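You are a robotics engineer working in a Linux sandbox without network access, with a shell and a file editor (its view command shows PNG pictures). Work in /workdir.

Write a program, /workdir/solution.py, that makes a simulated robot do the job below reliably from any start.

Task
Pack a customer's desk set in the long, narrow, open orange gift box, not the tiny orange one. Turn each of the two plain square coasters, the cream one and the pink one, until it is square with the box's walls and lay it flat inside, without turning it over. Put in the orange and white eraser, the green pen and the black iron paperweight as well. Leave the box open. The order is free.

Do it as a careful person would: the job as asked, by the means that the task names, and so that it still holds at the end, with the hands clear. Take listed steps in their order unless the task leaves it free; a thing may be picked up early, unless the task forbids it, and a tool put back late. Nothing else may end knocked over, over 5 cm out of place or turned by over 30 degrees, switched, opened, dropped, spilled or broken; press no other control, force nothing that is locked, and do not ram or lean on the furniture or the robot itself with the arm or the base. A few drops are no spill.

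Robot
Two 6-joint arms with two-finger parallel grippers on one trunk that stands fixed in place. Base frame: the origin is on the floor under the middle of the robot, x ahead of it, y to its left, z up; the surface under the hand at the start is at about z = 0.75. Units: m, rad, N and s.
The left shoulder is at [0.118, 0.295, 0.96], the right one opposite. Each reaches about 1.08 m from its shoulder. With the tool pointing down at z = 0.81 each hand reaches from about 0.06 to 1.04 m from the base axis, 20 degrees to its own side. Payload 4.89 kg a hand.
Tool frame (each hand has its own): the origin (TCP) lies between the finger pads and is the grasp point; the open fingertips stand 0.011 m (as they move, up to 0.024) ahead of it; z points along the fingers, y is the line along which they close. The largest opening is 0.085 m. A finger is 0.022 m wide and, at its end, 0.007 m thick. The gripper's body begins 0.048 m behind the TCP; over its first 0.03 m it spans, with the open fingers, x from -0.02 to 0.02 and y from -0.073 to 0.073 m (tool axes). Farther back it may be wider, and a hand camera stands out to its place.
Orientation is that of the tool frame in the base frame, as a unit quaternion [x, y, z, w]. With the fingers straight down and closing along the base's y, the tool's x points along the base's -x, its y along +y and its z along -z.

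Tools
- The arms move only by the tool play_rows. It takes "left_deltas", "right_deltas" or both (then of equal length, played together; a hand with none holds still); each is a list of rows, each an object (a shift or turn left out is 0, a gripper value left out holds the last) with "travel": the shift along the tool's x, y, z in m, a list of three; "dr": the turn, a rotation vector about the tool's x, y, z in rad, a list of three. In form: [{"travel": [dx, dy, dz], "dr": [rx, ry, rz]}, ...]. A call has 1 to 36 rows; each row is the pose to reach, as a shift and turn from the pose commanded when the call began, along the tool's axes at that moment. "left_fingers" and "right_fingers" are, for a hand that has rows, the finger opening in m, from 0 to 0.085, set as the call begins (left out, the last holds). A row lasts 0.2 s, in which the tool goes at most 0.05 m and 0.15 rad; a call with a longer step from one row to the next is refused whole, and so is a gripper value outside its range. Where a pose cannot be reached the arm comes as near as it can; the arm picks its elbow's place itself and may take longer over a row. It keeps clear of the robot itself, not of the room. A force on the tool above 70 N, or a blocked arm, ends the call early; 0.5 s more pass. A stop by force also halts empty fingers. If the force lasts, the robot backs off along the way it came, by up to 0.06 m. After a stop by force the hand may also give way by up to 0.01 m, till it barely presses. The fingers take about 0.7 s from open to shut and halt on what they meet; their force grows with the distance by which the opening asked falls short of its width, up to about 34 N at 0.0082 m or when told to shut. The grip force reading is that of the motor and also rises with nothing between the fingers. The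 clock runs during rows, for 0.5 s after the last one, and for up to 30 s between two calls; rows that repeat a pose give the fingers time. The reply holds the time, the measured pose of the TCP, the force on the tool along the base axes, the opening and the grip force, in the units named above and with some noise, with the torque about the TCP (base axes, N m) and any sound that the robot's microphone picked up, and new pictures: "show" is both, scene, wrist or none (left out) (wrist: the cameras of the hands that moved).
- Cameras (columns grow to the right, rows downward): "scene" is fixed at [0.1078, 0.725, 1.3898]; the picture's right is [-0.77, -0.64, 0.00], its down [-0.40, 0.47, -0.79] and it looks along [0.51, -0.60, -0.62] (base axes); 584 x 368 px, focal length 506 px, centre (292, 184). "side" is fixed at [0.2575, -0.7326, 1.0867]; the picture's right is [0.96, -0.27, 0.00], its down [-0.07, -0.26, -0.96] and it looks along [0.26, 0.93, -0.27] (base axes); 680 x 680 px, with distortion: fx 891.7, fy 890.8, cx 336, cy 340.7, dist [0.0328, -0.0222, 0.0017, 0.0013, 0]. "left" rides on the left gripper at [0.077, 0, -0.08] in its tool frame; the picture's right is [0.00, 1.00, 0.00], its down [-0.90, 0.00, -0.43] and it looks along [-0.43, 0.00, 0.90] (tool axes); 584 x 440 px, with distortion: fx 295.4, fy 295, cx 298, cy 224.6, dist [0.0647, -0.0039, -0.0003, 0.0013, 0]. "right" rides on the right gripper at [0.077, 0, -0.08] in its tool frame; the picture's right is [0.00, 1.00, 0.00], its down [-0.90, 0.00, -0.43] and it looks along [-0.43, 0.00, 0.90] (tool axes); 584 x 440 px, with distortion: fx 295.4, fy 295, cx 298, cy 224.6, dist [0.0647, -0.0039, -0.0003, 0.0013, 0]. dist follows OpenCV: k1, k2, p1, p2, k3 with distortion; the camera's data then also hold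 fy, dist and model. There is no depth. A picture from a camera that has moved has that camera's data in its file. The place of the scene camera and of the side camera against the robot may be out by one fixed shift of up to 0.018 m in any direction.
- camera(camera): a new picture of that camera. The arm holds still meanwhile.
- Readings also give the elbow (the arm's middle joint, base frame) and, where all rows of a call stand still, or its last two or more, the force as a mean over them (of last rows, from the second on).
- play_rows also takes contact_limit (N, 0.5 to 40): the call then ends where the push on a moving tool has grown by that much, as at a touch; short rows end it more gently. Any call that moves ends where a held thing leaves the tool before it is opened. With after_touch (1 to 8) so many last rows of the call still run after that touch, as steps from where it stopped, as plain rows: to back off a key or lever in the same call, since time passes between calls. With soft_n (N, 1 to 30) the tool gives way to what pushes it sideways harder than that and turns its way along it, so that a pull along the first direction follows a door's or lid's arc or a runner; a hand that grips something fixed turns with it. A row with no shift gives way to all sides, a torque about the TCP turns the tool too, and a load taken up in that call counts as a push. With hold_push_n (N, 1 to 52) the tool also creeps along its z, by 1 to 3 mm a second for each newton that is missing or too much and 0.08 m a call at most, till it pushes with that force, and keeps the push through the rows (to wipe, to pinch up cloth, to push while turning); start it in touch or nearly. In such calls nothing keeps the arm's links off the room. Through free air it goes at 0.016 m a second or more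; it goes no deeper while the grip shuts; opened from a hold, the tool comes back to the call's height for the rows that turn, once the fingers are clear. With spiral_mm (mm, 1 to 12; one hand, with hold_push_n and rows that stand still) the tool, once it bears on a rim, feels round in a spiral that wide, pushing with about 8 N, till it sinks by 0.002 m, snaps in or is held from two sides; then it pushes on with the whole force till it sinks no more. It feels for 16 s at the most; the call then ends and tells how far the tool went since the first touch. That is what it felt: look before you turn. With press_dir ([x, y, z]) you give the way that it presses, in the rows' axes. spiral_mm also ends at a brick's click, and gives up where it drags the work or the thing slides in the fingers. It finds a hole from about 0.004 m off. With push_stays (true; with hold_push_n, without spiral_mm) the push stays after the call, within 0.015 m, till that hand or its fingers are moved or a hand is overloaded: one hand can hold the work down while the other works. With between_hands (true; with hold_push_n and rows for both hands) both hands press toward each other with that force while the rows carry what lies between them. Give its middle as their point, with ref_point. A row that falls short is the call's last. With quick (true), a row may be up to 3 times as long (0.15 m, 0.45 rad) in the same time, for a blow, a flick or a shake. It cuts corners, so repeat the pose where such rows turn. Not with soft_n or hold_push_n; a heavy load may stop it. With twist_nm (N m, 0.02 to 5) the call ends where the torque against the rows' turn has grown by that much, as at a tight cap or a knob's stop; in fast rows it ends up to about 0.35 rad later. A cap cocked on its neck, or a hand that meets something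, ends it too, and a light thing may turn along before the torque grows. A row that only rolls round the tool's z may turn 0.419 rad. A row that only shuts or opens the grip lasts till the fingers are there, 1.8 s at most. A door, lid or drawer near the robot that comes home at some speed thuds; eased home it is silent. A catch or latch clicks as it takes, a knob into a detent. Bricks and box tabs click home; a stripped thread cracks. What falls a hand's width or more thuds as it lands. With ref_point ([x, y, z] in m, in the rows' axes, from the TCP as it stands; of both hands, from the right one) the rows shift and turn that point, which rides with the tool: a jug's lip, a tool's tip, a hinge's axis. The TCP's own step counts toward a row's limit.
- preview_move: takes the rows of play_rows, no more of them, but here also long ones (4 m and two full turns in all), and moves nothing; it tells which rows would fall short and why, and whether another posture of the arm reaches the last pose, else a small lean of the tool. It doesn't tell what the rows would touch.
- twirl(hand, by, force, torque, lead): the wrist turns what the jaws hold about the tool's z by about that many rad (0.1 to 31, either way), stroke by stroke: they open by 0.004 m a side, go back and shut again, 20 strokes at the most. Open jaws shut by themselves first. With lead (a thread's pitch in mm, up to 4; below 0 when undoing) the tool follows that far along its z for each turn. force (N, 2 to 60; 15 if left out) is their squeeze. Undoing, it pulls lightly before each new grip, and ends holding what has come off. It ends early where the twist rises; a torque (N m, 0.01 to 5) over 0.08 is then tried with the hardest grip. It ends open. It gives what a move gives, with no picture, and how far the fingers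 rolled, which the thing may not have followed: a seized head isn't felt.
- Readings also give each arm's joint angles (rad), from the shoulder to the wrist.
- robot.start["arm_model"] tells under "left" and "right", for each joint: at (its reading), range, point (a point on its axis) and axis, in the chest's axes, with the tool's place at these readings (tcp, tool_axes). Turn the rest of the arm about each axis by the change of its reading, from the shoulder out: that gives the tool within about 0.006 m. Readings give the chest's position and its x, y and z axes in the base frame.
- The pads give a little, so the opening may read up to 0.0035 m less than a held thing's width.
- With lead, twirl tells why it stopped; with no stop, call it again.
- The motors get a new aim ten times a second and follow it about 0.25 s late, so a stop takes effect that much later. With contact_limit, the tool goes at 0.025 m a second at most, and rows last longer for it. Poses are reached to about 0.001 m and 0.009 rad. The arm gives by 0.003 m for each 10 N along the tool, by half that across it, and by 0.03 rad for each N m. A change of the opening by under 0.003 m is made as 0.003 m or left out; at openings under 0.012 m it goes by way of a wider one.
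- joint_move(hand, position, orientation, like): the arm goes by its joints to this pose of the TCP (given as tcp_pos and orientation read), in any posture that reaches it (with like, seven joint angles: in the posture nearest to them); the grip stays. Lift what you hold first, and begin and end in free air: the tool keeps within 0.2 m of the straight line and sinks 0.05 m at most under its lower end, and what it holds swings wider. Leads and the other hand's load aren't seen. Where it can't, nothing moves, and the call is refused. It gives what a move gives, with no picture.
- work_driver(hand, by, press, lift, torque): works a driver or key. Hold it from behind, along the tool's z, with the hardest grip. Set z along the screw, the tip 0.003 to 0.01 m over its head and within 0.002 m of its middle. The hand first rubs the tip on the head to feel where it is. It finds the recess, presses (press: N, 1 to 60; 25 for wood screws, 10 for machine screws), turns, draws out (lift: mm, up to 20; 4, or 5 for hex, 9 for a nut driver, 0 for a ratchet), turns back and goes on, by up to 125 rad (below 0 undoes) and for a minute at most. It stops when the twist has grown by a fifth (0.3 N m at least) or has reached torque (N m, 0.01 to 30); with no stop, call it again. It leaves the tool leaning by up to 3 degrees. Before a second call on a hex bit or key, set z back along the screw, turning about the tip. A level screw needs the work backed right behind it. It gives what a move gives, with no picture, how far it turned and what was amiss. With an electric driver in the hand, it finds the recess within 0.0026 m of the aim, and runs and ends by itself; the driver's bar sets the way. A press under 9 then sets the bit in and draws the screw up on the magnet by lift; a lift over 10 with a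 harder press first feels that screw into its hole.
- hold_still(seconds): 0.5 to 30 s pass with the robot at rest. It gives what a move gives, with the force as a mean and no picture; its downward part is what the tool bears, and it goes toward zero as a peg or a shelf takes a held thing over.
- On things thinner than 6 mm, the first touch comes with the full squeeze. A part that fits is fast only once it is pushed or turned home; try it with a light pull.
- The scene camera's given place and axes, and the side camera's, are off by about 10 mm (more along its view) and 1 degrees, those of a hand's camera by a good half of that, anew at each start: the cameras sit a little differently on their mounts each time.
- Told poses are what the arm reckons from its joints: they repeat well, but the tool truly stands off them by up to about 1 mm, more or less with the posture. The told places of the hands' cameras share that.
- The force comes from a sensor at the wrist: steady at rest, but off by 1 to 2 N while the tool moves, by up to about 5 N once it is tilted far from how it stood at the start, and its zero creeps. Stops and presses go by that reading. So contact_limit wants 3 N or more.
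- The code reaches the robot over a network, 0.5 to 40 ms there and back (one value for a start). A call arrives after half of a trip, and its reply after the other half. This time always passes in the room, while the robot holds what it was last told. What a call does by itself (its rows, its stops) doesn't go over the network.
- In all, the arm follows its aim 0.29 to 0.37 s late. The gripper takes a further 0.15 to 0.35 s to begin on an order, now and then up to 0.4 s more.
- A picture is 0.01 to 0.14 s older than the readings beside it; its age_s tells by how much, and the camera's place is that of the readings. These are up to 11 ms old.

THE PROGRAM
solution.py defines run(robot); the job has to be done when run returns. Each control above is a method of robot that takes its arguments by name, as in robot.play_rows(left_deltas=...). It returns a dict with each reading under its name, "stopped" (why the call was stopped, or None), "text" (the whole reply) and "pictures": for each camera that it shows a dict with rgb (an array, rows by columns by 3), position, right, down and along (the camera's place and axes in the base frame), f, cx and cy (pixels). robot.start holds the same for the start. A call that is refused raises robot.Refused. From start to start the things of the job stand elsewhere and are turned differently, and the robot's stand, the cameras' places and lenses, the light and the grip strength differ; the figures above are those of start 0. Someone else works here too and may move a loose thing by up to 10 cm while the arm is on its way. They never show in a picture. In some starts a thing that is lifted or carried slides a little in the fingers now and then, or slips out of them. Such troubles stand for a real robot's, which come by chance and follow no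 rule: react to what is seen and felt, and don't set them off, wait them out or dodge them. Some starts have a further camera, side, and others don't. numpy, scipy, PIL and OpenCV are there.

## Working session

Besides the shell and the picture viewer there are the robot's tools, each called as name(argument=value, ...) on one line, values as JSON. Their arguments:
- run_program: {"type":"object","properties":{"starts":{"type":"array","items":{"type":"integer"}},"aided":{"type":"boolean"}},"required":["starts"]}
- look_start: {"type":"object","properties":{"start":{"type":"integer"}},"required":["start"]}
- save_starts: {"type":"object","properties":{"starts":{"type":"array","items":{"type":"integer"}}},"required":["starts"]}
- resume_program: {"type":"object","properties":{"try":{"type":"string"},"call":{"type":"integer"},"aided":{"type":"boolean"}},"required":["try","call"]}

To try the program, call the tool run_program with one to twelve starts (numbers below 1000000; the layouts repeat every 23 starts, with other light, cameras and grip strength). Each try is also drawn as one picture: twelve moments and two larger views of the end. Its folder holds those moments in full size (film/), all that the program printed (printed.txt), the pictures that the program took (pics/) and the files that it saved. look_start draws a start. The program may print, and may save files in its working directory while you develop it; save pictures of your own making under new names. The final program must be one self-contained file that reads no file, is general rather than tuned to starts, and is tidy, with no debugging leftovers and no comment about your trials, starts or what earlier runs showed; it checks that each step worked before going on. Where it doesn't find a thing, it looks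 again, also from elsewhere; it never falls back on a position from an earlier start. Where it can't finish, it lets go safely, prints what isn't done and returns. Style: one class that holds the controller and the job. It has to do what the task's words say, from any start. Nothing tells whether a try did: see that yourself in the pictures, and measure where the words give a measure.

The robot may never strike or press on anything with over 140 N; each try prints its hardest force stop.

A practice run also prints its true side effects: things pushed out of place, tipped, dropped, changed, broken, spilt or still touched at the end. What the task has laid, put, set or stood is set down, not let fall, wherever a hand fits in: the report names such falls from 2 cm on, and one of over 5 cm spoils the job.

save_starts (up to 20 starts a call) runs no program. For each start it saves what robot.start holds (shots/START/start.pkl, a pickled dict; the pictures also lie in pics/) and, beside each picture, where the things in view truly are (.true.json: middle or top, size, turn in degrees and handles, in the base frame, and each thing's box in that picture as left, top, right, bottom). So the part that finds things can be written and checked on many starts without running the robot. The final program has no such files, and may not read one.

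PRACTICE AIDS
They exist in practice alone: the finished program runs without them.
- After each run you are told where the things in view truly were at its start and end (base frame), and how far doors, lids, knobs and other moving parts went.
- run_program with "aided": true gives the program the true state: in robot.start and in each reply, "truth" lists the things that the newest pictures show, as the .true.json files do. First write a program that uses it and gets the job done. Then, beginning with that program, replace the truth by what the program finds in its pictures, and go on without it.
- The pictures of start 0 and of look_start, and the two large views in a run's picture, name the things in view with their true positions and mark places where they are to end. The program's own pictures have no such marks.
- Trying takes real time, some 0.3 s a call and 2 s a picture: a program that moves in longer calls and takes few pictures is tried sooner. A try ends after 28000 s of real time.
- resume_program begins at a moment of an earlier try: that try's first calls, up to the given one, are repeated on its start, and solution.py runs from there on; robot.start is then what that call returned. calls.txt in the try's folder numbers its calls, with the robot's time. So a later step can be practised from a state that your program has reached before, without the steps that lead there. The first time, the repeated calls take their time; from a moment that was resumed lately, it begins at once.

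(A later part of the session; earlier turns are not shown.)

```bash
            if plan := self.plan_closely(name, within(self.box, spot), base):
                self.pick(name, plan)
                self.set_down(self.carry_to_box(plan, spot, base))
                break
            if self.in_box(self.loose[name]):
                spot = relative(self.box, self.loose.pop(name))
                break
            (self.set_aside if self.free_grips(name) else self.draw_forward)(name)
        else:
            raise RuntimeError(f"no hand can take the {name} to the box")
        self.packed[name] = spot
        self.check_solids()
        if name not in self.packed:
            raise RuntimeError(f"the {name} is not seen in the box")

    # ------------------------------------------------------------ the whole

    def let_go(self):
        """Puts a held thing back where it was taken, frees the fingers and draws the hands up."""
        if self.load and self.load.name == "coaster":
            far, yaw = put(self.load.origin, (0.07, 0.0, TOP + 0.001)), self.load.origin[2]
            self.travel("right", self.laying_pose(far + 0.03 * UP, yaw))
            self.touch_down("right", self.laying_pose(far, yaw), 0.02, 0.02)
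            self.lay_coaster(far, yaw)
        elif self.load:
            self.travel(self.load.hand, shifted(self.load.origin, 0.04 * UP))
            self.set_down(self.load.origin)
        for hand in SIDE:
            if self.pose(hand)[2] < TOP + 0.07:
                self.fingers(hand, min(self.opening(hand) + 0.008, OPEN))
                self.play(hand, [backed(self.pose(hand), 0.03)], step=0.01, contact_limit=5)
                self.rise(hand, 0.05)

    def attempt(self, title, step, *arguments, tries=5):
        """Does a step, after a failure afresh and with empty hands; tells whether it worked."""
        for _ in range(tries):
            try:
                self.let_go()
                step(*arguments)
                return True
            except (RuntimeError, self.robot.Refused) as trouble:
                print(f"{title}: {trouble}")
        return False

    def run(self):
        if self.attempt("looking round", self.survey, tries=2):
            for _ in range(2):
                self.attempt("coaster", self.pack_coaster)
            for name in [*GRIP] * 2:
                if name not in self.packed:
                    self.attempt(name, self.pack_solid, name, tries=3)
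        for hand in SIDE:
            self.attempt("drawing back", self.park, hand, tries=2)
        missing = ["coaster"] * (2 - self.coasters) + [name for name in GRIP if name not in self.packed]
        print("Not packed: " + ", ".join(missing) if missing else "The desk set is packed.")


def run(robot):
    Packer(robot).run()
E
python3 - <<'E'
s=open('/workdir/dev/p9_dev.py').read()
s=s.replace('pack_coaster pack_solid set_aside draw_forward pick set_down slide scoop watch_coaster lower_coaster search plan_slide let_go picture look_in_box square_up','pack_coaster pack_solid set_aside draw_forward pick set_down slide scoop watch_coaster stand_coaster lay_coaster search plan_slide picture look_in_box box_stays plan_closely coaster_went_in check_solids')
s=s.replace('def find2(view, edge, name, area, base=TOP):','def find2(view, edge, name, area, base):')
s=s.replace('''    g.update(find=find2, calibrate=cal2)''','''    def settle2(*a):
        r = s0(*a)
        if sys._getframe(1).f_code.co_name in ("box_stays", "slide"): log("   settle", a[2], r[0] - a[3], "%.2f" % r[1])
        return r
    k0 = candidates
    def cand2(*a):
        r = k0(*a)
        if sys._getframe(1).f_code.co_name == "check_solids": log("   cand", a[2], *["%s %.2f" % (relative(P.box, p)[:2], q) for p, q in r[:2]])
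        return r
    g.update(find=find2, calibrate=cal2, settle=settle2, candidates=cand2)''')
open('/workdir/dev/p9_dev.py','w').write(s)
s=open('/workdir/dev/sm.py').read()
s=s.replace("and 'touch_down' not in l)","and 'lower<' not in l)").replace("'> square_up'","'< box_stays False'")
open('/workdir/dev/sm.py','w').write(s)
E
cd ..; sh dev/build.sh; python3 -m pyflakes dev/final.py 2>&1 | head; wc -l dev/final.py; time python3 dev/tp.py 2>&1 | tail -25 | cut -c1-200
```

```text
python3.13: No module named pyflakes
1149 dev/final.py
0.001 True; 0.006 True; 0.004 True; 0.005 True; 0.047 True; 0.002 True; 0.0 True; 0.0 True; 0.002 True; 0.003 True; 0.003 True; 0.028 True; 
bad 3
 0 az  48 lay 0.024 scoop .......... | pap l [0 0 0] 0.008 | era l [65  0  0] 0.009 | pen l [-9  0  0] 0.007 0.8s
 1 az  87 lay 0.024 scoop x......... | pap l [0 0 0] 0.007 | era l [64  0  0] 0.009 | pen l [17  0  0] 0.007 0.7s
 2 az 122 lay 0.024 scoop ......x... | pap l [ 0 10  0] 0.009 | era l [7 0 0] 0.009 | pen l [-6  0  0] 0.007 0.8s
 3 az  92 lay 0.024 scoop x........x | pap l [ 0 10  0] 0.005 | era l [57  0  0] 0.009 | pen l [84  0  0] 0.007 0.5s
 4 az  71 lay 0.024 scoop .......... | pap Rll [ 0 10  0] 0.008 | era l [9 0 0] 0.009 | pen l [8 0 0] 0.007 1.2s
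 5 az   3 lay 0.024 scoop .......x.. | pap l [ 0 10  0] 0.007 | era l [-62   0   0] 0.009 | pen l [1 0 0] 0.007 0.7s
 6 az  96 lay 0.024 scoop x......... | pap l [ 0 10  0] 0.008 | era l [14  0  0] 0.009 | pen l [4 0 0] 0.007 0.4s
 7 az  60 lay 0.024 scoop .......... | pap l [ 0 10  0] 0.007 | era l [-54   0   0] 0.009 | pen l [-37   0   0] 0.007 0.5s
 8 az 109 lay 0.024 scoop x......... | pap l [ 0 30  0] 0.008 | era l [-75   0   0] 0.009 | pen l [86  0  0] 0.007 0.5s
 9 az  61 lay 0.024 scoop .......... | pap l [ 0 10  0] 0.007 | era l [62  0  0] 0.009 | pen l [10  0  0] 0.007 0.5s
10 az 133 lay 0.024 scoop .......... | pap l [ 0 10  0] 0.010 | era l [-21   0   0] 0.009 | pen l [34  0  0] 0.007 0.5s
11 az 113 lay 0.024 scoop .......x.. | pap l [ 0 10  0] 0.010 | era l [-26   0   0] 0.009 | pen l [-22   0   0] 0.007 0.4s
12 az  27 lay 0.024 scoop x........x | pap l [0 0 0] 0.007 | era l [69  0  0] 0.009 | pen NONE R 1.0s
13 az  98 lay 0.024 scoop .......x.. | pap l [ 0 30  0] 0.009 | era l [-52   0   0] 0.009 | pen l [-5  0  0] 0.007 0.3s
14 az  89 lay 0.024 scoop .......... | pap r [30 20  0] 0.008 | era r [68  0  0] 0.009 | pen r [-12   0   0] 0.007 0.5s
15 az  17 lay 0.024 scoop .......... | pap l [ 0 10  0] 0.008 | era r [-17   0   0] 0.009 | pen Rll [0 0 0] 0.007 0.6s
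16 az  62 lay 0.024 scoop .......... | pap Rll [ 0 10  0] 0.008 | era l [68  0  0] 0.009 | pen l [51  0  0] 0.007 1.3s
17 az  97 lay 0.024 scoop .......... | pap l [ 0 20  0] 0.005 | era l [-64   0   0] 0.009 | pen l [-18   0   0] 0.007 0.3s
18 az 112 lay 0.024 scoop ......xxx. | pap l [ 0 10  0] 0.010 | era l [-2  0  0] 0.009 | pen l [-75   0   0] 0.007 0.9s
19 az  75 lay 0.024 scoop .........x | pap l [ 0 20  0] 0.006 | era r [74  0  0] 0.009 | pen r [27  0  0] 0.007 0.4s
20 az  54 lay 0.024 scoop ......xx.. | pap l [0 0 0] 0.007 | era l [-37   0   0] 0.009 | pen l [79  0  0] 0.007 0.9s
21 az  39 lay 0.024 scoop .......... | pap l [0 0 0] 0.008 | era l [-90   0   0] 0.009 | pen l [2 0 0] 0.007 0.8s
22 az 103 lay 0.024 scoop x......... | pap l [ 0 10  0] 0.007 | era l [-81   0   0] 0.009 | pen l [84  0  0] 0.007 1.0s
real	0m16.626s
user	0m16.646s
sys	0m0.113s
```

```bash
cd /workdir && ls dev && cat dev/build.sh && cat dev/p1_head.py
```

```text
base.py
build.sh
cal1.py
close.py
col.py
e1.py
e2.py
e3.py
final.py
kin.py
lay.pkl
lay.py
m0.jpg
m12.jpg
m16.jpg
m20.jpg
m4.jpg
m8.jpg
mo.pkl
mont.py
p1_head.py
p2_vision.py
p3_reach.py
p4_job.py
p4_old.py
p9_dev.py
rv.py
shelf.py
sl.py
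sm.py
sol_011.py
stand.py
summ.py
t1.py
t2.py
t3.py
t4.py
t5.py
t6.py
t7.py
tb.py
tb2.py
tile.py
tp.py
tq.py
tr.py
tv.py
v.jpg
v2.jpg
cd /workdir; cat dev/p1_head.py dev/p2_vision.py dev/p3_reach.py dev/p4_job.py > dev/final.py
if [ "$1" = final ]; then cp dev/final.py solution.py; else cat dev/final.py dev/p9_dev.py > solution.py; fi
python3 -m py_compile solution.py
"""Packs two coasters, an eraser, a pen and a paperweight into the long orange gift box.

The coasters are wider than the jaws open.  Each is slid part way over the counter's front edge, taken by
its faces, and lowered into the box far edge first.  The other things are picked from above and set down.
All places come from the hand cameras, which are first calibrated on the printed goods on the counter.

A hand pose is (x, y, z, heading, lean, tilt): with the angles at zero the fingers point down and the camera
faces the robot; lean swings the fingertips forward, tilt to the left.  A place is (x, y, yaw).
"""
import itertools
from types import SimpleNamespace

import cv2
import numpy as np
from scipy.optimize import least_squares
from scipy.spatial.transform import Rotation

TOP = 0.75                      # the counter's top
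DEPTH = 0.49                    # from its front edge to the wall
SHELF_OUT, SHELF_UP = 0.058, 0.122      # the wall shelves: how far they stand out, and from what height
FLOOR = 0.003                   # thickness of the box's floor
WALL = 0.004                    # and of its walls
SIZE = {"box": (0.202, 0.110, 0.056), "coaster": (0.090, 0.090, 0.002), "pen": (0.142, 0.010, 0.010),
        "eraser": (0.062, 0.022, 0.012), "paperweight": (0.056, 0.056, 0.040)}
SIDE = {"left": 1, "right": -1}
UP = np.array([0.0, 0.0, 1.0])
DOWNWARD = np.diag([-1.0, 1.0, -1.0])
rad = np.radians

OPEN = 0.085
MAX_HEADING = rad(105)          # keeps the camera from swinging round toward the stock
EDGE_DEPTH = 0.015              # how far inside the edge a coaster's middle is brought
TURN_RATE = 5.0                 # a pressed coaster only turns while it slides, by this many rad a metre
SCOOP_PITCH = rad(45)
# The width that the fingers hold, and how high over the thing's foot they end.
GRIP = {"paperweight": (0.02, 0.022), "eraser": (0.022, 0.003), "pen": (0.01, 0.0015)}
# Places in the box, and the height over its floor.
SPOT = {"paperweight": (-0.059, 0.013, 0.0, 0.0), "eraser": (0.048, -0.002, rad(44), 0.004),
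        "pen": (-0.004, 0.0, rad(32), 0.004)}
# Room left for the boxed stock: from how far behind the edge, to how far left of the gift box, and how high.
STOCK = ((0.22, 0.18, 0.075), (0.245, 0.15, 0.145), (0.0, -0.15, 0.06), (0.15, -0.3, 0.155))
# The points on the counter that each camera is aimed at first: x, y, distance, and heading, lean, tilt in degrees.
SURVEY = {"left": ((0.62, 0.4, 0.36, 0, 0, 0), (0.68, 0.4, 0.27, 55, 15, 0), (0.68, 0.4, 0.27, -55, 0, 0),
                   (0.7, 0.3, 0.3, 0, 25, 0), (0.6, 0.4, 0.27, 0, -15, -20), (0.52, 0.25, 0.33, 0, 0, 15)),
          "right": ((0.55, -0.25, 0.36, 0, 0, 0), (0.55, 0.0, 0.36, 0, 0, 0), (0.66, 0.05, 0.28, 60, 10, 0),
                    (0.66, 0.0, 0.28, -50, 0, 0), (0.7, 0.05, 0.3, 0, 25, 0), (0.62, 0.0, 0.28, 0, -10, 20))}


# ---------------------------------------------------------------- geometry

def wrap(angle, period=2 * np.pi):
    return (angle + period / 2) % period - period / 2


def level(yaw):
    return np.array([np.cos(yaw), np.sin(yaw), 0.0])


def spin(axis, angle):
    return cv2.Rodrigues(np.asarray(axis, float) * angle)[0]


def put(place, points):
    """Points given in a thing's own axes, for the thing at this place; the third number is left as it is."""
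    return np.asarray(points) @ spin(UP, place[2]).T + [place[0], place[1], 0.0]


def own(place, points):
    """The reverse of put."""
    return (np.asarray(points) - [place[0], place[1], 0.0]) @ spin(UP, place[2])


def within(frame, place):
    """A place given in the axes of another one."""
    return put(frame, place) + [0.0, 0.0, frame[2]]


def relative(frame, place):
    """The reverse of within."""
    return own(frame, place) - [0.0, 0.0, frame[2]]


def apart(a, b):
    return np.hypot(a[0] - b[0], a[1] - b[1])


def covers(name, place, points, margin=0.0):
    """Whether points lie, seen from above, on a thing at this place."""
    return (np.abs(own(place, points)[..., :2]) < np.array(SIZE[name][:2]) / 2 + margin).all(-1)


def axes(pose):
    return spin(UP, pose[3]) @ spin((0, -1, 0), pose[4]) @ spin((1, 0, 0), pose[5]) @ DOWNWARD


def pose_of(position, tool_axes):
    turn = tool_axes @ DOWNWARD
    return np.array([*position, np.arctan2(turn[1, 0], turn[0, 0]), np.arcsin(turn[2, 0]), np.arctan2(*turn[2, 1:])])


def in_tool(pose, points):
    """Points given in the tool's axes, for the hand at this pose."""
    return np.asarray(points) @ axes(pose).T + pose[:3]


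def shifted(pose, shift):
    return np.concatenate([pose[:3] + shift, pose[3:]])


def aimed(point, distance, heading=0.0, lean=0.0, tilt=0.0):
    """The hand pose that points at a point from this distance."""
    pose = np.array([*point, heading, lean, tilt])
    return shifted(pose, -distance * axes(pose)[:, 2])


def cuboid(length, width, height):
    return np.array(list(itertools.product((-length / 2, length / 2), (-width / 2, width / 2), (0.0, height))))


def between(start, goal, step, turn):
    """Poses from start (left out) to goal, no more than step and turn apart."""
    change = goal - start
    count = int(np.ceil(max(np.linalg.norm(change[:3]) / step, np.abs(change[3:]).sum() / turn, 1)))
    return [start + change * (k + 1) / count for k in range(count)]


def fingertip(opening):
    """How far the fingertips stand ahead of the TCP; they swing on a link as they open."""
    return np.sqrt(0.0575 ** 2 - (opening / 2 - 0.0055) ** 2) - 0.033
```

```bash
cd /workdir && cat dev/p4_job.py | head -420
```

```text
# ---------------------------------------------------------------- the job

class Packer:
    """Drives the two arms through the job; a step that fails raises RuntimeError and is tried afresh."""

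    def __init__(self, robot):
        self.robot = robot
        self.reading = robot.start
        self.mounts = {hand: np.zeros(6) for hand in SIDE}
        self.front = None       # a place on the counter's front edge, turned toward the wall
        self.fixed = []         # blocks that stand for the furniture and the stock
        self.box = None         # its place, with x along the way in which the coasters go in
        self.loose = {}         # where the solid things were last seen before they are packed
        self.packed = {}        # and where in the box they lie afterwards
        self.coasters = 0       # how many lie in the box
        self.load = None        # what a hand holds
        self.lost = {}          # where things went missing from the hand

    # ------------------------------------------------------------ moving

    def pose(self, hand):
        return pose_of(self.reading[hand + "_tcp_pos"], Rotation.from_quat(self.reading[hand + "_orientation"]).as_matrix())

    def opening(self, hand):
        return float(np.clip(self.reading[hand + "_width"], 0, OPEN))

    def play(self, hand, corners, step=0.045, opening=None, rest=0, **options):
        """Moves along straight lines through the poses; gives False if the robot stopped on the way."""
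        poses = [self.pose(hand)]
        for corner in corners:
            poses += between(poses[-1], corner, step, min(0.13, 4 * step))
        poses = poses[1:] + poses[-1:] * rest
        while poses:
            start, count = self.pose(hand), 20 if len(poses) > 22 else len(poses)
            rows = [{"travel": ((pose[:3] - start[:3]) @ axes(start)).tolist(),
                     "dr": Rotation.from_matrix(axes(start).T @ axes(pose)).as_rotvec().tolist()} for pose in poses[:count]]
            fingers = {} if opening is None else {hand + "_fingers": float(opening)}
            self.reading = self.robot.play_rows(**{hand + "_deltas": rows}, **fingers, **options)
            self.check_load()
            reached, poses, opening = poses[count - 1], poses[count:], None
            if self.reading["stopped"]:
                return False
            if np.linalg.norm(self.pose(hand)[:3] - reached[:3]) > 0.008:
                raise RuntimeError(f"the {hand} hand fell short")
        return True

    def check_load(self):
        load = self.load
        if load and self.opening(load.hand) < load.width / 2:
            self.lost[load.name], self.load = in_tool(self.pose(load.hand), load.corners.mean(0)), None
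            raise RuntimeError(f"the {load.name} is gone from the fingers")

    def move(self, hand, corners, **options):
        """A move that has to arrive."""
        if not self.play(hand, corners, **options):
            raise RuntimeError(f"the {hand} hand was {self.reading['stopped']}")

    def lower(self, hand, goal, early, late):
        """Lowers the hand, gently from early over the goal to late under it; tells whether it touched there."""
        self.move(hand, [shifted(goal, early * UP)], step=0.01, contact_limit=5)
        return not self.play(hand, [shifted(goal, -late * UP)], step=0.002, contact_limit=3)

    def touch_down(self, hand, goal, early, late):
        if not self.lower(hand, goal, early, late):
            raise RuntimeError(f"the {hand} hand felt nothing under it")

    def rise(self, hand, height, **options):
        self.move(hand, [shifted(self.pose(hand), height * UP)], step=0.015, **options)

    def fingers(self, hand, opening):
        self.move(hand, [self.pose(hand)], opening=opening)

    def holds(self, hand):
        return self.load is not None and self.load.hand == hand

    def gap(self, hand, pose, opening, blocks):
        """How far the arm, the hand and its load keep from the blocks; -1 if the pose is out of reach."""
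        arm = arm_balls(hand, pose)
        if arm is None:
            return -1.0
        balls = [arm, hand_balls(pose, opening)]
        if self.holds(hand):
            balls.append(np.column_stack([in_tool(pose, self.load.corners), np.zeros(len(self.load.corners))]))
        return clearance(np.vstack(balls), blocks)

    def surroundings(self, without=None):
        """Blocks for all that is known to stand on the counter."""
        blocks = self.fixed + (box_walls(self.box) if self.box is not None else [])
        for name, place in self.loose.items():
            blocks += thing_blocks(name, place, self.ground(place)) if name != without else []
        for name, spot in self.packed.items():
            blocks += thing_blocks(name, within(self.box, spot), TOP + FLOOR + 0.004)
        return blocks

    def routes(self, start, goal):
        """Ways between two poses, simplest first: up, across and down, if need be by the counter's front."""
        lanes = [np.inf] + ([self.front[0] + 0.12, self.front[0]] if self.fixed else [])
        for lane, rise in itertools.product(lanes, (0.0, 0.03, None, 0.07, 0.15)):
            ends = [end if rise is None else shifted(end, (max(start[2], goal[2]) + rise - end[2]) * UP) for end in (start, goal)]
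            vias = [np.array([min(end[0], lane), *end[1:]]) for end in ends]
            corners = [start, ends[0], *vias, ends[1], goal]
            yield [b for a, b in zip(corners, corners[1:]) if np.abs(b - a).max() > 1e-4] or [goal]

    def travel(self, hand, goal, opening=None, alone=True):
        """Goes through free air by a clear route; alone, it sends the other arm out of the way first."""
        if alone:
            self.park("left" if hand == "right" else "right")
        opening = None if self.holds(hand) else opening
        start, blocks, width = self.pose(hand), self.surroundings(), max(self.opening(hand), opening or 0.0)
        enough, tried = min(0.012, max(0.0, self.gap(hand, goal, width, blocks) - 0.002)), []
        for corners in self.routes(start, goal):
            poses = [pose for a, b in zip([start] + corners, corners) for pose in between(a, b, 0.02, 0.1)]
            tried.append((min(self.gap(hand, pose, width, blocks) for pose in poses), corners))
            if tried[-1][0] >= enough:
                break
        room, corners = max(tried, key=lambda route: route[0])
        if room < min(0.0, self.gap(hand, start, width, blocks)):
            raise RuntimeError(f"the {hand} hand finds no clear way")
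        self.move(hand, corners, step=0.025 if self.holds(hand) else 0.045, opening=opening)

    def park(self, hand):
        goal = np.array([0.4, 0.65 * SIDE[hand], 1.1, 0.0, 0.0, 0.0])
        if np.linalg.norm(self.pose(hand)[:3] - goal[:3]) > 0.02:
            self.travel(hand, goal, alone=False)

    # ------------------------------------------------------------ looking

    def picture(self, hand):
        self.move(hand, [self.pose(hand)], rest=1)
        picture = self.robot.camera(camera=hand)["pictures"][hand]
        return remount(make_view(picture, self.pose(hand), self.opening(hand)), self.mounts[hand])

    def look_at(self, point, distance, hands=("right", "left")):
        """A picture of a point on the counter from above, by the first of the hands that gets there."""
        for slant, hand, lean in itertools.product((0, 20, 35), hands, (-10, 5, 20, 35)):
            pose = aimed((*point[:2], TOP), distance, 0.0, rad(lean), -SIDE[hand] * rad(slant))
            if self.gap(hand, pose, OPEN, self.surroundings()) > 0.025:
                self.travel(hand, pose, opening=OPEN)
                return self.picture(hand)
        raise RuntimeError("no camera gets a view of the place")

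    def see(self, view, name, area, least=0.5, base=TOP):
        """The places of such things within the area, best first; coasters in the box count only on its floor."""
        area = (max(area[0], self.front[0] - 0.07), min(area[1], self.front[0] + DEPTH), *area[2:])
        found = [place for place, quality in find(view, self.front[0], name, area, base) if quality > least]
        return [place for place in found if name != "coaster" or self.in_box(place) == (base > TOP)]

    def in_box(self, place):
        return self.box is not None and covers("box", self.box, place)

    def ground(self, place):
        return TOP + FLOOR * self.in_box(place)

    def search(self, name, near=None):
        """Looks for a thing near a place and all over the counter, and then again from nearer."""
        points = [] if near is None else [near]
        points += [put(self.front, (x, y, 0)) for x in (0.1, 0.3) for y in (0.0, 0.25, -0.25, 0.5)]
        for (distance, least), point in itertools.product(((0.26, 0.5), (0.18, 0.3)), points):
            try:
                view = self.look_at(point, distance, ("left", "right") if point[1] > 0.15 else ("right", "left"))
            except RuntimeError:
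                continue
            for place in self.see(view, name, around(point, 0.3), least):
                return place
        raise RuntimeError(f"no {name} is to be seen")

    def note_box(self, place):
        facing = rad(80) if self.box is None else self.box[2]
        self.box = np.array([*place[:2], facing + wrap(place[2] - facing, np.pi)])

    def box_stays(self, view):
        """Whether the part of the box that a view shows is where it was."""
        place, share = settle(view, colour_maps(view, self.front[0]), "box", self.box, TOP)
        return share > 0.28 and apart(place, self.box) < 0.005

    def look_in_box(self):
        """Finds the box anew and gives a picture from right over it."""
        for _ in range(3):
            box, view = self.box, self.look_at(self.box, 0.22)
            found = self.see(view, "box", around(box, 0.25))
            self.note_box(found[0] if found else self.search("box", box))
            if found and apart(box, self.box) < 0.03:
                break
        return view

    def survey(self):
        """Calibrates both hand cameras, then finds the counter's edge, the box and the solid things."""
        views, matches = {hand: [] for hand in SIDE}, {}
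        for shift in (0.0, -0.05, 0.05):
            for hand in SIDE:
                for x, y, distance, *angles in SURVEY[hand]:
                    self.travel(hand, aimed((x - abs(shift), y + shift, TOP), distance, *rad(angles)), opening=OPEN)
                    views[hand].append(self.picture(hand))
                middle = np.mean([point[1] for point in SURVEY[hand]])
                self.mounts[hand], matches[hand] = calibrate(views[hand], (0.38, 0.92, middle - 0.38, middle + 0.38))
            corrected = [remount(view, self.mounts[hand]) for hand in ("right", "left") for view in views[hand]]
            edge = front_edge(corrected)
            if edge is not None and min(matches.values()) > 100:
                break
        else:
            raise RuntimeError("the cameras do not make out the counter")
        self.front, wide = np.array([edge[0], 0.0, -np.arctan(edge[1])]), (-2.0, 2.0)
        self.fixed = [block((0, 0, 0), (-0.15, 0.15), (-0.52, 0.52), (0.7, 0.8)),
                      block(self.front, (DEPTH - 0.005, 1.0), wide, (TOP, 2.0)),
                      block(self.front, (DEPTH - SHELF_OUT - 0.004, 1.0), wide, (TOP + SHELF_UP, 2.0))]
        for name in ("box", *GRIP):
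            sightings = (self.see(view, name, around(view.eye, 0.4)) for view in corrected[::1 if name == "box" else -1])
            place = next((found[0] for found in sightings if found), None)
            if name == "box":
                self.note_box(self.search("box") if place is None else place)
            elif place is not None:
                self.loose[name] = place
        y = own(self.front, self.box)[1]
        self.fixed += [block(self.front, (x, 1.0), (-2.0, y + left), (TOP, TOP + height)) for x, left, height in STOCK]

    # ------------------------------------------------------------ the coasters

    def scoop_poses(self, place):
        """Where the right hand waits before an overhanging coaster, and the poses by which it raises it."""
        far = put(place, (0.045, 0.0, TOP))
        last = np.arcsin(np.sin(SCOOP_PITCH) - 0.018 * np.cos(SCOOP_PITCH) / 0.09)
        arc = [under_coaster(far, place[2], slope, SCOOP_PITCH, 0.02, 0.036) for slope in np.linspace(-0.02, last, 8)]
        return shifted(arc[0], -0.03 * level(place[2])), arc

    def can_scoop(self, place):
        """Whether a coaster juts out far enough and squarely, with room for the hand."""
        (depth, _, yaw), (wait, arc) = relative(self.front, place), self.scoop_poses(place)
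        return (EDGE_DEPTH - 0.009 < depth < EDGE_DEPTH + 0.005 and abs(yaw) < rad(15)
                and min(self.gap("right", pose, 0.036, self.surroundings()) for pose in (wait, arc[0], arc[-1])) > 0.01)

    def plan_slide(self, place, view):
        """The best way for a coaster to the edge: its cost, its places, and the point where it is blocked, if so."""
        room = free_room(view, self.front, around(place, 0.25), "coaster", place)
        rim = np.array([(a, b, 0) for a in np.linspace(-1, 1, 13) for b in np.linspace(-1, 1, 13) if max(abs(a), abs(b)) == 1])
        start, plans = relative(self.front, place), []
        for aside in np.arange(-0.14, 0.141, 0.01):
            goal = np.array([EDGE_DEPTH, start[1] + aside, 0.0])
            if not all(self.can_scoop(within(self.front, goal + [0, slack, 0])) for slack in (-0.012, 0.012)):
                continue
            for (out, across), turn in itertools.product(((0.5, 0.5), (0.0, 1.0)), (0.5, 0.0, 1.0)):
                via = np.maximum(start + (goal - start) * [out, across, turn], [0.03, -np.inf, -np.inf])
                path = [within(self.front, corner) for corner in (start, via, goal)]
                legs = list(zip(path, path[1:]))
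                points = np.array([put(step, rim * 0.045) for leg in legs for step in np.linspace(*leg, 12)])
                free = np.where(covers("coaster", place, points, 0.005), 1.0, room(points))
                unturned = sum(max(abs(a[2] - b[2]) - TURN_RATE * apart(a, b), 0) for a, b in legs)
                cost = (sum(apart(*leg) for leg in legs) + 20 * max(0.012 - free.min(), 0) + max(goal[1] - 0.12, 0)
                        + 0.5 * max(unturned - 0.05, 0))
                worst = points[np.unravel_index(free.argmin(), free.shape)]
                plans.append(SimpleNamespace(cost=cost, path=path, blocked=worst if free.min() < -0.001 else None))
        return min(plans, key=lambda plan: plan.cost, default=None)

    def slide(self, path):
        """Presses on a coaster and slides it along its places, unless it no longer lies at the first."""
        for opening, hand in itertools.product((0.036, 0.012), ("right", "left")):
            poses = [np.array([*put(place, (0.015, 0.0, TOP + 0.002 + fingertip(opening))), place[2], 0, 0]) for place in path]
            if min(self.gap(hand, pose, opening, self.surroundings()) for pose in poses) > 0.002:
                break
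        else:
            raise RuntimeError("no hand gets at the coaster")
        self.travel(hand, shifted(poses[0], 0.07 * UP), opening=opening)
        self.touch_down(hand, poses[0], 0.012, 0.008)
        view = self.picture(hand)
        place, share = settle(view, colour_maps(view, self.front[0]), "coaster", path[0], TOP)
        if share > 0.4 and apart(place, path[0]) < 0.008:
            self.play(hand, [self.pose(hand)], rest=2, hold_push_n=6)
            poses = [shifted(pose, (self.pose(hand)[2] - pose[2]) * UP) for pose in poses[1:]]
            self.play(hand, poses, step=0.008, rest=1, hold_push_n=6)
        self.rise(hand, 0.07)

    def bring_to_edge(self):
        """Slides the handiest coaster until it juts out over the edge, square with it; gives its place."""
        near = self.lost.pop("coaster", put(self.front, (0.1, own(self.front, self.box)[1] + 0.3, 0.0)))
        for _ in range(10):
            view = self.look_at(near, 0.22)
            places = [np.array([*place[:2], self.front[2] + wrap(place[2] - self.front[2], np.pi / 2)])
                      for place in self.see(view, "coaster", around(near, 0.25))]
            if not places:
                near = self.search("coaster")
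                continue
            ready = [place for place in places if self.can_scoop(place)]
            plans = [] if ready else [plan for place in places if (plan := self.plan_slide(place, view))]
            if not ready and not plans:
                raise RuntimeError("there is no room to take the coaster at the edge")
            plan = min(plans, key=lambda plan: plan.cost, default=None)
            place = ready[0] if ready else plan.path[0]
            if apart(place, near) > 0.12:
                near = place
            elif ready:
                return place
            elif blockers := [name for name, other in self.loose.items()
                              if plan.blocked is not None and covers(name, other, plan.blocked, 0.025)]:
                self.set_aside(blockers[0], keep_off=places)
            else:
                self.slide(plan.path)
                near = plan.path[-1]
        raise RuntimeError("the coaster would not come to the edge")

    def scoop(self, place):
        """Raises the jutting edge of a coaster on the lower finger until it lies along it, and shuts the hand."""
        wait, arc = self.scoop_poses(place)
        self.travel("right", shifted(wait, 0.1 * UP), opening=0.036)
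        self.move("right", [wait], step=0.02)
        self.move("right", arc[:1], step=0.005, contact_limit=4)
        self.move("right", arc[1:], step=0.01)
        self.fingers("right", 0.0)
        self.load = SimpleNamespace(hand="right", name="coaster", width=SIZE["coaster"][2], origin=place)
        self.note_coaster(np.array([0.051, 0.0, 0.0]))
        self.check_load()
        lifted = shifted(self.pose("right"), 0.01 * UP + 0.005 * level(place[2]))
        inward = shifted(lifted, 0.01 * UP + 0.025 * level(place[2]))
        clear = self.gap("right", inward, 0.0, self.surroundings()) > 0.005
        self.move("right", [lifted, inward] if clear else [lifted], step=0.012)

    def note_coaster(self, place):
        """Keeps how the coaster sits between the fingers."""
        self.load.place, self.load.corners = place, put(place, cuboid(*SIZE["coaster"]))[:, [1, 2, 0]]

    def laying_pose(self, far, yaw):
        """The right hand's pose at which the held coaster stands on its far edge there, square with the yaw."""
        tool = axes(under_coaster(far, yaw, SCOOP_PITCH, SCOOP_PITCH, 0.0, 0.0)) @ spin((0, 1, 0), -self.load.place[2])
        return pose_of(far - tool @ put(self.load.place, (0.045, 0.0, 0.0))[[1, 2, 0]], tool)

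    def watch_coaster(self):
        """The left camera measures how the coaster sits in the right hand, and where the box stands under it."""
        held = self.pose("right")
        middle = in_hand(held, self.load.place, np.zeros(3))

        def facing(pose):
            sight = middle - in_tool(pose, (0.077, 0.0, -0.08))
            return min(abs(sight @ axes(held)[:, 1]) / np.linalg.norm(sight), 0.65)

        poses = [aimed(middle - 0.02 * UP, distance, 0.0, rad(lean), rad(tilt))
                 for lean, distance, tilt in itertools.product((0, -20, 15, -35), (0.24, 0.3), (-30, -45))]
        poses = [pose for pose in poses if self.gap("left", pose, OPEN, self.surroundings()) > 0.025]
        for pose in sorted(poses, key=facing, reverse=True)[:3]:
            self.travel("left", pose, opening=OPEN, alone=False)
            view = self.picture("left")
            place, share = fit_outline(view, -view.warm, cuboid(*SIZE["coaster"]) - 0.001 * UP, self.load.place,
                                       lambda at, points: in_hand(held, at, points), (0.02, 0.012, 0.006, 0.003, 0.003), 0.06)
            boxes = self.see(view, "box", around(self.box, 0.25), 0.3)
            if share > 0.55 and boxes:
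                self.note_coaster(place)
                self.note_box(boxes[0])
                return
        raise RuntimeError("the coaster is not seen in the hand over the box")

    def stand_coaster(self):
        """Stands the held coaster on its far edge near the box's far end; gives the middle of that edge."""
        for _ in range(4):
            hover = self.laying_pose(put(self.box, (0.04, 0.0, TOP + 0.072)), self.box[2])
            self.travel("right", hover, alone=False)
            self.watch_coaster()
            aligned = self.laying_pose(put(self.box, (0.04, 0.0, TOP + 0.072)), self.box[2])
            if apart(hover, aligned) < 0.02:
                far = put(self.box, (0.09, 0.0, TOP + FLOOR + 0.001 + self.coasters * SIZE["coaster"][2]))
                self.move("right", [aligned], step=0.01)
                goal = self.laying_pose(far, self.box[2])
                if (self.play("right", [shifted(goal, 0.012 * UP)], step=0.01, contact_limit=5)
                        and self.lower("right", goal, 0.012, 0.01) and self.box_stays(self.picture("left"))):
                    return far
                self.move("right", [aligned], step=0.015)
        raise RuntimeError("the coaster does not go into the box")

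    def lay_coaster(self, far, yaw):
        """Opens the hand round a coaster that stands on its far edge, and lets it down on the lower finger."""
        depth = fingertip(0.0) + 0.044 - self.load.place[0]
        self.fingers("right", 0.03)
        self.load = None
        aside = own((*far[:2], yaw), self.pose("right")[:3])[1] * level(yaw + np.pi / 2)
        arc = [under_coaster(far + aside, yaw, rad(35 - 29 * share), rad(45 + 25 * share), depth + (0.004 - depth) * share, 0.03)
               for share in np.linspace(0, 1, 10)[1:]]
        self.play("right", arc, contact_limit=5)
        self.play("right", [shifted(self.pose("right"), -0.012 * level(yaw))], contact_limit=5)
        self.rise("right", 0.08, contact_limit=8)

    def coaster_went_in(self):
        """Whether the coaster that last left the hand lies flat in the box."""
        near = self.lost.get("coaster")
        if near is None or not covers("box", self.box, near, 0.06):
            return False
        view = self.look_in_box()
        beside = [place for place in self.see(view, "coaster", around(near, 0.2)) if apart(place, near) < 0.1]
        if beside or not self.see(view, "coaster", around(self.box, 0.17), 0.3, TOP + FLOOR):
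            return False
        del self.lost["coaster"]
        self.coasters += 1
        return True

    def pack_coaster(self):
        """Lays a coaster flat in the box's far half."""
        if self.coaster_went_in():
            return
        self.scoop(self.bring_to_edge())
        far = self.stand_coaster()
        self.lost["coaster"] = far - 0.045 * level(self.box[2])
        self.lay_coaster(far, self.box[2])
        if not self.coaster_went_in():
            raise RuntimeError("the coaster is not seen flat in the box")

    # ------------------------------------------------------------ the solid things

    def free_grips(self, name):
        """The ways to pick a thing up where it lies, as (hand, pose, clearance)."""
        place, blocks, opening = self.loose[name], self.surroundings(without=name), GRIP[name][0] + 0.018
        ways = [(hand, grip, min(self.gap(hand, backed(grip, 0.1), OPEN, blocks), self.gap(hand, grip, opening, blocks),
                                 self.gap(hand, backed(grip, 0.04), opening, blocks)))
                for hand in SIDE for grip in grips(name, place, self.ground(place))]
        return [way for way in ways if way[2] > 0.003]

    def plan_transfer(self, name, spot, base, room=None):
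        """The hand, grip and turn that best take a thing to a spot on this base; None if there is none."""
        place, blocks, width, plans = self.loose[name], self.surroundings(without=name), GRIP[name][0], []
        turns = rad([0, 180] if self.in_box(spot) and name != "paperweight" else np.arange(0, 360, 30))
        fingertips = np.array([[(x, y * (width / 2 + 0.014), 0.02) for x in (-0.011, 0, 0.011) for y in (1, -1)]])
        for (hand, grip, picking), turn in itertools.product(self.free_grips(name), turns):
            plan = SimpleNamespace(hand=hand, grip=grip, place=place, ground=self.ground(place), turn=turn)
            goal = self.setting_pose(plan, spot, base)
```

```bash
cd /workdir && sed -n 420,700p dev/p4_job.py; cat dev/p9_dev.py
```

```text
            goal = self.setting_pose(plan, spot, base)
            if abs(goal[3]) < MAX_HEADING:
                free = min(picking, *(self.gap(hand, shifted(goal, up * UP), width + 0.007, blocks) for up in (0, 0.02, 0.07)))
                effort = (0.006 * abs(grip[4]) + 0.0005 * (abs(grip[3]) + abs(goal[3]))
                          + 0.2 * apart(in_tool(grip, (0, 0, fingertip(width) - 0.005)), place))
                if room and name != "paperweight":
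                    effort += np.clip(0.002 - room(in_tool(grip, fingertips)).min(), 0, 0.004) * 4
                plans += [(min(free, 0.009) - effort, plan)] if free > 0.003 else []
        return max(plans, key=lambda item: item[0])[1] if plans else None

    @staticmethod
    def setting_pose(plan, spot, base):
        return shifted(carried(plan.grip, plan.place, spot + [0, 0, plan.turn]), (base - plan.ground) * UP)

    def plan_closely(self, name, spot, base):
        """Plans a transfer by a close look at the thing; None if no one hand does it."""
        for _ in range(5):
            plan = self.plan_transfer(name, spot, base)
            if plan is None:
                return None
            self.travel(plan.hand, backed(plan.grip, 0.1), opening=OPEN)
            view = self.picture(plan.hand)
            found = self.see(view, name, around(plan.place, 0.2), 0.25, plan.ground)
            self.loose[name] = found[0] if found else self.search(name, plan.place)
            if found and apart(found[0], plan.place) < 0.02:
                return self.plan_transfer(name, spot, base, free_room(view, self.front, around(found[0], 0.1), name, found[0]))
        raise RuntimeError(f"the {name} does not stay where it is seen")

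    def pick(self, name, plan):
        hand, width = plan.hand, GRIP[name][0]
        self.lost[name] = self.loose.pop(name)
        if np.abs(backed(plan.grip, 0.1) - self.pose(hand)).max() > 0.05:
            self.travel(hand, backed(plan.grip, 0.1), opening=OPEN)
        self.move(hand, [backed(plan.grip, 0.04)], step=0.01, opening=width + 0.018)
        if self.lower(hand, plan.grip, 0.009, 0.0):
            self.rise(hand, 0.001)
        self.fingers(hand, 0.0)
        if not width / 2 < self.opening(hand) < width + 0.005:
            raise RuntimeError(f"the fingers missed the {name}")
        corners = (put(plan.place, cuboid(*SIZE[name])) + plan.ground * UP - self.pose(hand)[:3]) @ axes(plan.grip)
        self.load = SimpleNamespace(hand=hand, name=name, width=self.opening(hand), corners=corners, origin=plan.grip)
        self.move(hand, [backed(plan.grip, 0.05)], step=0.012)

    def set_down(self, goal):
        """Lowers the load until it stands, lets go and draws the hand out."""
        hand = self.load.hand
        self.touch_down(hand, goal, 0.02, 0.012)
        self.rise(hand, 0.001, opening=self.load.width + 0.008, rest=4)
        self.lost[self.load.name], self.load = goal[:3], None
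        self.rise(hand, 0.07, contact_limit=8)

    def set_aside(self, name, keep_off=()):
        """Moves a thing to a bare spot that both arms reach, off the coasters' way to the edge."""
        wish = put(self.front, (0.11, own(self.front, self.box)[1] + 0.3, 0.0))
        room = free_room(self.look_at(wish, 0.34), self.front, around(wish, 0.35))
        spots = put(self.front, grid((0.08, 0.32, wish[1] - 0.2, wish[1] + 0.35), 0.0, 0.01))
        spots = spots[room(spots) > SIZE[name][0] / 2 + 0.015]
        for coaster in keep_off:
            spots = spots[(np.abs(spots[:, 1] - coaster[1]) > 0.13) | (spots[:, 0] > coaster[0] + 0.13)]
        for spot in sorted(spots, key=lambda spot: apart(spot, wish))[:60:6]:
            if plan := self.plan_closely(name, spot, TOP):
                self.pick(name, plan)
                goal = self.setting_pose(plan, spot, TOP)
                self.travel(plan.hand, shifted(goal, 0.04 * UP))
                self.set_down(goal)
                self.loose[name] = spot + [0, 0, plan.turn]
                return
        raise RuntimeError(f"no hand can move the {name} to a bare spot")

    def draw_forward(self, name):
        """Rakes a thing that lies too near the shelves a little way toward the robot with the fingertips."""
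        place = self.loose[name]
        reach = np.abs(own(self.front, put(place, cuboid(*SIZE[name]))) - own(self.front, place))[:, 0].max()
        behind = put((*place[:2], self.front[2]), (reach + 0.024, 0.0, self.front[2]))
        for hand, lean in itertools.product(SIDE, rad([35, 42])):
            start = hand_over(behind, TOP + 0.002, 0.02, lean)
            way = [backed(start, 0.1), backed(start, 0.03), start, shifted(start, -0.04 * level(behind[2]))]
            if min(self.gap(hand, pose, 0.02, self.surroundings(without=name)) for pose in way) > 0.003:
                self.travel(hand, way[0], opening=0.02)
                self.move(hand, way[1:2], step=0.02)
                self.play(hand, way[2:], contact_limit=6)
                self.rise(hand, 0.05)
                self.loose[name] = self.search(name, place)
                return
        raise RuntimeError(f"no hand gets at the {name}")

    def carry_to_box(self, plan, spot, base):
        """Brings the load over its spot in the box, wherever that stands by now; gives the pose to set it down."""
        for _ in range(3):
            goal = self.setting_pose(plan, within(self.box, spot), base)
            self.travel(plan.hand, shifted(goal, 0.07 * UP))
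            if self.box_stays(self.picture(plan.hand)):
                return goal
            box, view = self.box, self.look_at(self.box + [0.05, 0, 0], 0.26, [plan.hand])
            for place in self.see(view, "box", around(box, 0.25), 0.3)[:1]:
                self.note_box(place)
                if apart(box, place) < 0.005:
                    goal = self.setting_pose(plan, within(self.box, spot), base)
                    self.travel(plan.hand, shifted(goal, 0.07 * UP))
                    return goal
        raise RuntimeError("the box is not seen under the hand")

    def check_solids(self):
        """Looks into the box and strikes off what is not seen at its spot."""
        view = self.look_in_box()
        maps = colour_maps(view, self.front[0])
        for name, spot in list(self.packed.items()):
            found = candidates(view, maps, name, around(self.box, 0.17), TOP + FLOOR, 4)
            if not any(apart(place, within(self.box, spot)) < 0.03 for place, _ in found):
                del self.packed[name]

    def pack_solid(self, name):
        """Sets a thing down at its spot in the box, by way of the counter if it takes both arms."""
        spot, base = np.array(SPOT[name][:3]), TOP + FLOOR + SPOT[name][3]
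        if name not in self.loose:
            self.loose[name] = self.search(name, self.lost.get(name))
        for _ in range(5):
            if plan := self.plan_closely(name, within(self.box, spot), base):
                self.pick(name, plan)
                self.set_down(self.carry_to_box(plan, spot, base))
                break
            if self.in_box(self.loose[name]):
                spot = relative(self.box, self.loose.pop(name))
                break
            (self.set_aside if self.free_grips(name) else self.draw_forward)(name)
        else:
            raise RuntimeError(f"no hand can take the {name} to the box")
        self.packed[name] = spot
        self.check_solids()
        if name not in self.packed:
            raise RuntimeError(f"the {name} is not seen in the box")

    # ------------------------------------------------------------ the whole

    def let_go(self):
        """Puts a held thing back where it was taken, frees the fingers and draws the hands up."""
        if self.load and self.load.name == "coaster":
            far, yaw = put(self.load.origin, (0.07, 0.0, TOP + 0.001)), self.load.origin[2]
            self.travel("right", self.laying_pose(far + 0.03 * UP, yaw))
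            self.touch_down("right", self.laying_pose(far, yaw), 0.02, 0.02)
            self.lay_coaster(far, yaw)
        elif self.load:
            self.travel(self.load.hand, shifted(self.load.origin, 0.04 * UP))
            self.set_down(self.load.origin)
        for hand in SIDE:
            if self.pose(hand)[2] < TOP + 0.07:
                self.fingers(hand, min(self.opening(hand) + 0.008, OPEN))
                self.play(hand, [backed(self.pose(hand), 0.03)], step=0.01, contact_limit=5)
                self.rise(hand, 0.05)

    def attempt(self, title, step, *arguments, tries=5):
        """Does a step, after a failure afresh and with empty hands; tells whether it worked."""
        for _ in range(tries):
            try:
                self.let_go()
                step(*arguments)
                return True
            except (RuntimeError, self.robot.Refused) as trouble:
                print(f"{title}: {trouble}")
        return False

    def run(self):
        if self.attempt("looking round", self.survey, tries=2):
            for _ in range(2):
                self.attempt("coaster", self.pack_coaster)
            for name in [*GRIP] * 2:
                if name not in self.packed:
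                    self.attempt(name, self.pack_solid, name, tries=3)
        for hand in SIDE:
            self.attempt("drawing back", self.park, hand, tries=2)
        missing = ["coaster"] * (2 - self.coasters) + [name for name in GRIP if name not in self.packed]
        print("Not packed: " + ", ".join(missing) if missing else "The desk set is packed.")


def run(robot):
    Packer(robot).run()


import pickle, sys, traceback
np.set_printoptions(precision=4, suppress=True, linewidth=200)
LOG = open("log.txt", "w")
TN = {"box": ["small persimmon gift box"], "coaster": ["cream pulp coaster", "pink pulp coaster"], "pen": ["pen"], "eraser": ["eraser"], "paperweight": ["iron paperweight"]}
def log(*a): print(*a, file=LOG, flush=True)
class Spy:
    def __init__(s, r): s.r = r; s.start = r.start; s.Refused = r.Refused; s.n = 0; s.T = {}; s.now = {}
    def __getattr__(s, name):
        def call(**k):
            s.n += 1
            out = getattr(s.r, name)(**k)
            if name == "camera":
                t = out.get("truth") or []
                t = t.get("things", t) if isinstance(t, dict) else t
                s.now = {x["name"]: {"yaw": 0, "tilt": 0, **x} for x in t if "centre" in x}; s.T.update(s.now)
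                log("  #%d camera" % s.n, k["camera"], *["%s%s y%d t%d" % (n.split()[0 if "coaster" in n else -1], s.now[n]["centre"], s.now[n]["yaw"], s.now[n]["tilt"]) for v in TN.values() for n in v if n in s.now and s.seen.get(n) != (s.now[n]["centre"], s.now[n]["yaw"], s.now[n]["tilt"])])
                s.seen.update({n: (t["centre"], t["yaw"], t["tilt"]) for n, t in s.now.items()})
            else:
                h = "left" if "left_deltas" in k else "right"
                p = pose_of(out[h + "_tcp_pos"], Rotation.from_quat(out[h + "_orientation"]).as_matrix())
                log("  #%d %s %s %s t%.0f" % (s.n, sys._getframe(2).f_code.co_name + "<" + sys._getframe(3).f_code.co_name, h[0], len(k.get(h + "_deltas", [])), out["t"]), {a: b for a, b in k.items() if "deltas" not in a} or "", p[:3], np.degrees(p[3:]).round(0), "F", out[h + "_ft_force"], "w", out[h + "_width"], "g", out[h + "_grip_force"], str(out["stopped"] or "").replace("the force on the tool changed by as much as was asked", "TOUCH")[:400], [l for l in out["text"].split("\n") if "sound" in l or "hear" in l] or "")
            return out
        return call
Spy.seen = {}
VIEWS = []
def run(robot):
    spy = Spy(robot); P = Packer(spy); g = globals()
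    def traced(name):
        f = getattr(P, name)
        def w(*a, **k):
            log(">", name, *[x for x in a if isinstance(x, (str, int, float, np.ndarray))])
            try: r = f(*a, **k)
            except Exception as e: log("!!", name, repr(e)); raise
            if name == "picture": VIEWS.append(dict(n=spy.n, hand=a[0], pose=r.pose, opening=r.opening, told=r.told, lens=r.lens, dist=r.dist, truth=spy.now, other=P.pose("left" if a[0] == "right" else "right"), box=P.box))
            elif r is not None: log("<", name, str(r).replace("\n", " ")[:420])
            if name == "watch_coaster": log("   inhand", P.load.place, "box", P.box)
            return r
        setattr(P, name, w)
    for n in ("pack_coaster pack_solid set_aside draw_forward pick set_down slide scoop watch_coaster stand_coaster lay_coaster search plan_slide picture look_in_box box_stays plan_closely coaster_went_in check_solids").split():
        if hasattr(P, n): traced(n)
    f0, s0, c0 = find, settle, calibrate
    def find2(view, edge, name, area, base):
        r = f0(view, edge, name, area, base)
        def e(p):
            t = min((spy.now[n] for n in TN[name] if n in spy.now), key=lambda t: apart(p, t["centre"]), default=None)
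            return "" if t is None else "err(%.1f %.1f %.1f)" % (*(1000 * (p[:2] - t["centre"][:2])), wrap(np.degrees(p[2]) - t["yaw"], {"coaster": 90, "paperweight": 1e-3}.get(name, 180)))
        log("   find", name, *["%s q%.2f %s" % (p, q, e(p)) for p, q in r]); return r
    def cal2(*a):
        r = c0(*a); log("   calibrate", r); return r
    def settle2(*a):
        r = s0(*a)
        if sys._getframe(1).f_code.co_name in ("box_stays", "slide"): log("   settle", a[2], r[0] - a[3], "%.2f" % r[1])
        return r
    k0 = candidates
    def cand2(*a):
        r = k0(*a)
        if sys._getframe(1).f_code.co_name == "check_solids": log("   cand", a[2], *["%s %.2f" % (relative(P.box, p)[:2], q) for p, q in r[:2]])
        return r
    g.update(find=find2, calibrate=cal2, settle=settle2, candidates=cand2)
    try: P.run()
    except Exception: log(traceback.format_exc()); print(traceback.format_exc()[-600:])
    pickle.dump((VIEWS, P.mounts, P.front), open("views.pkl", "wb"))
```

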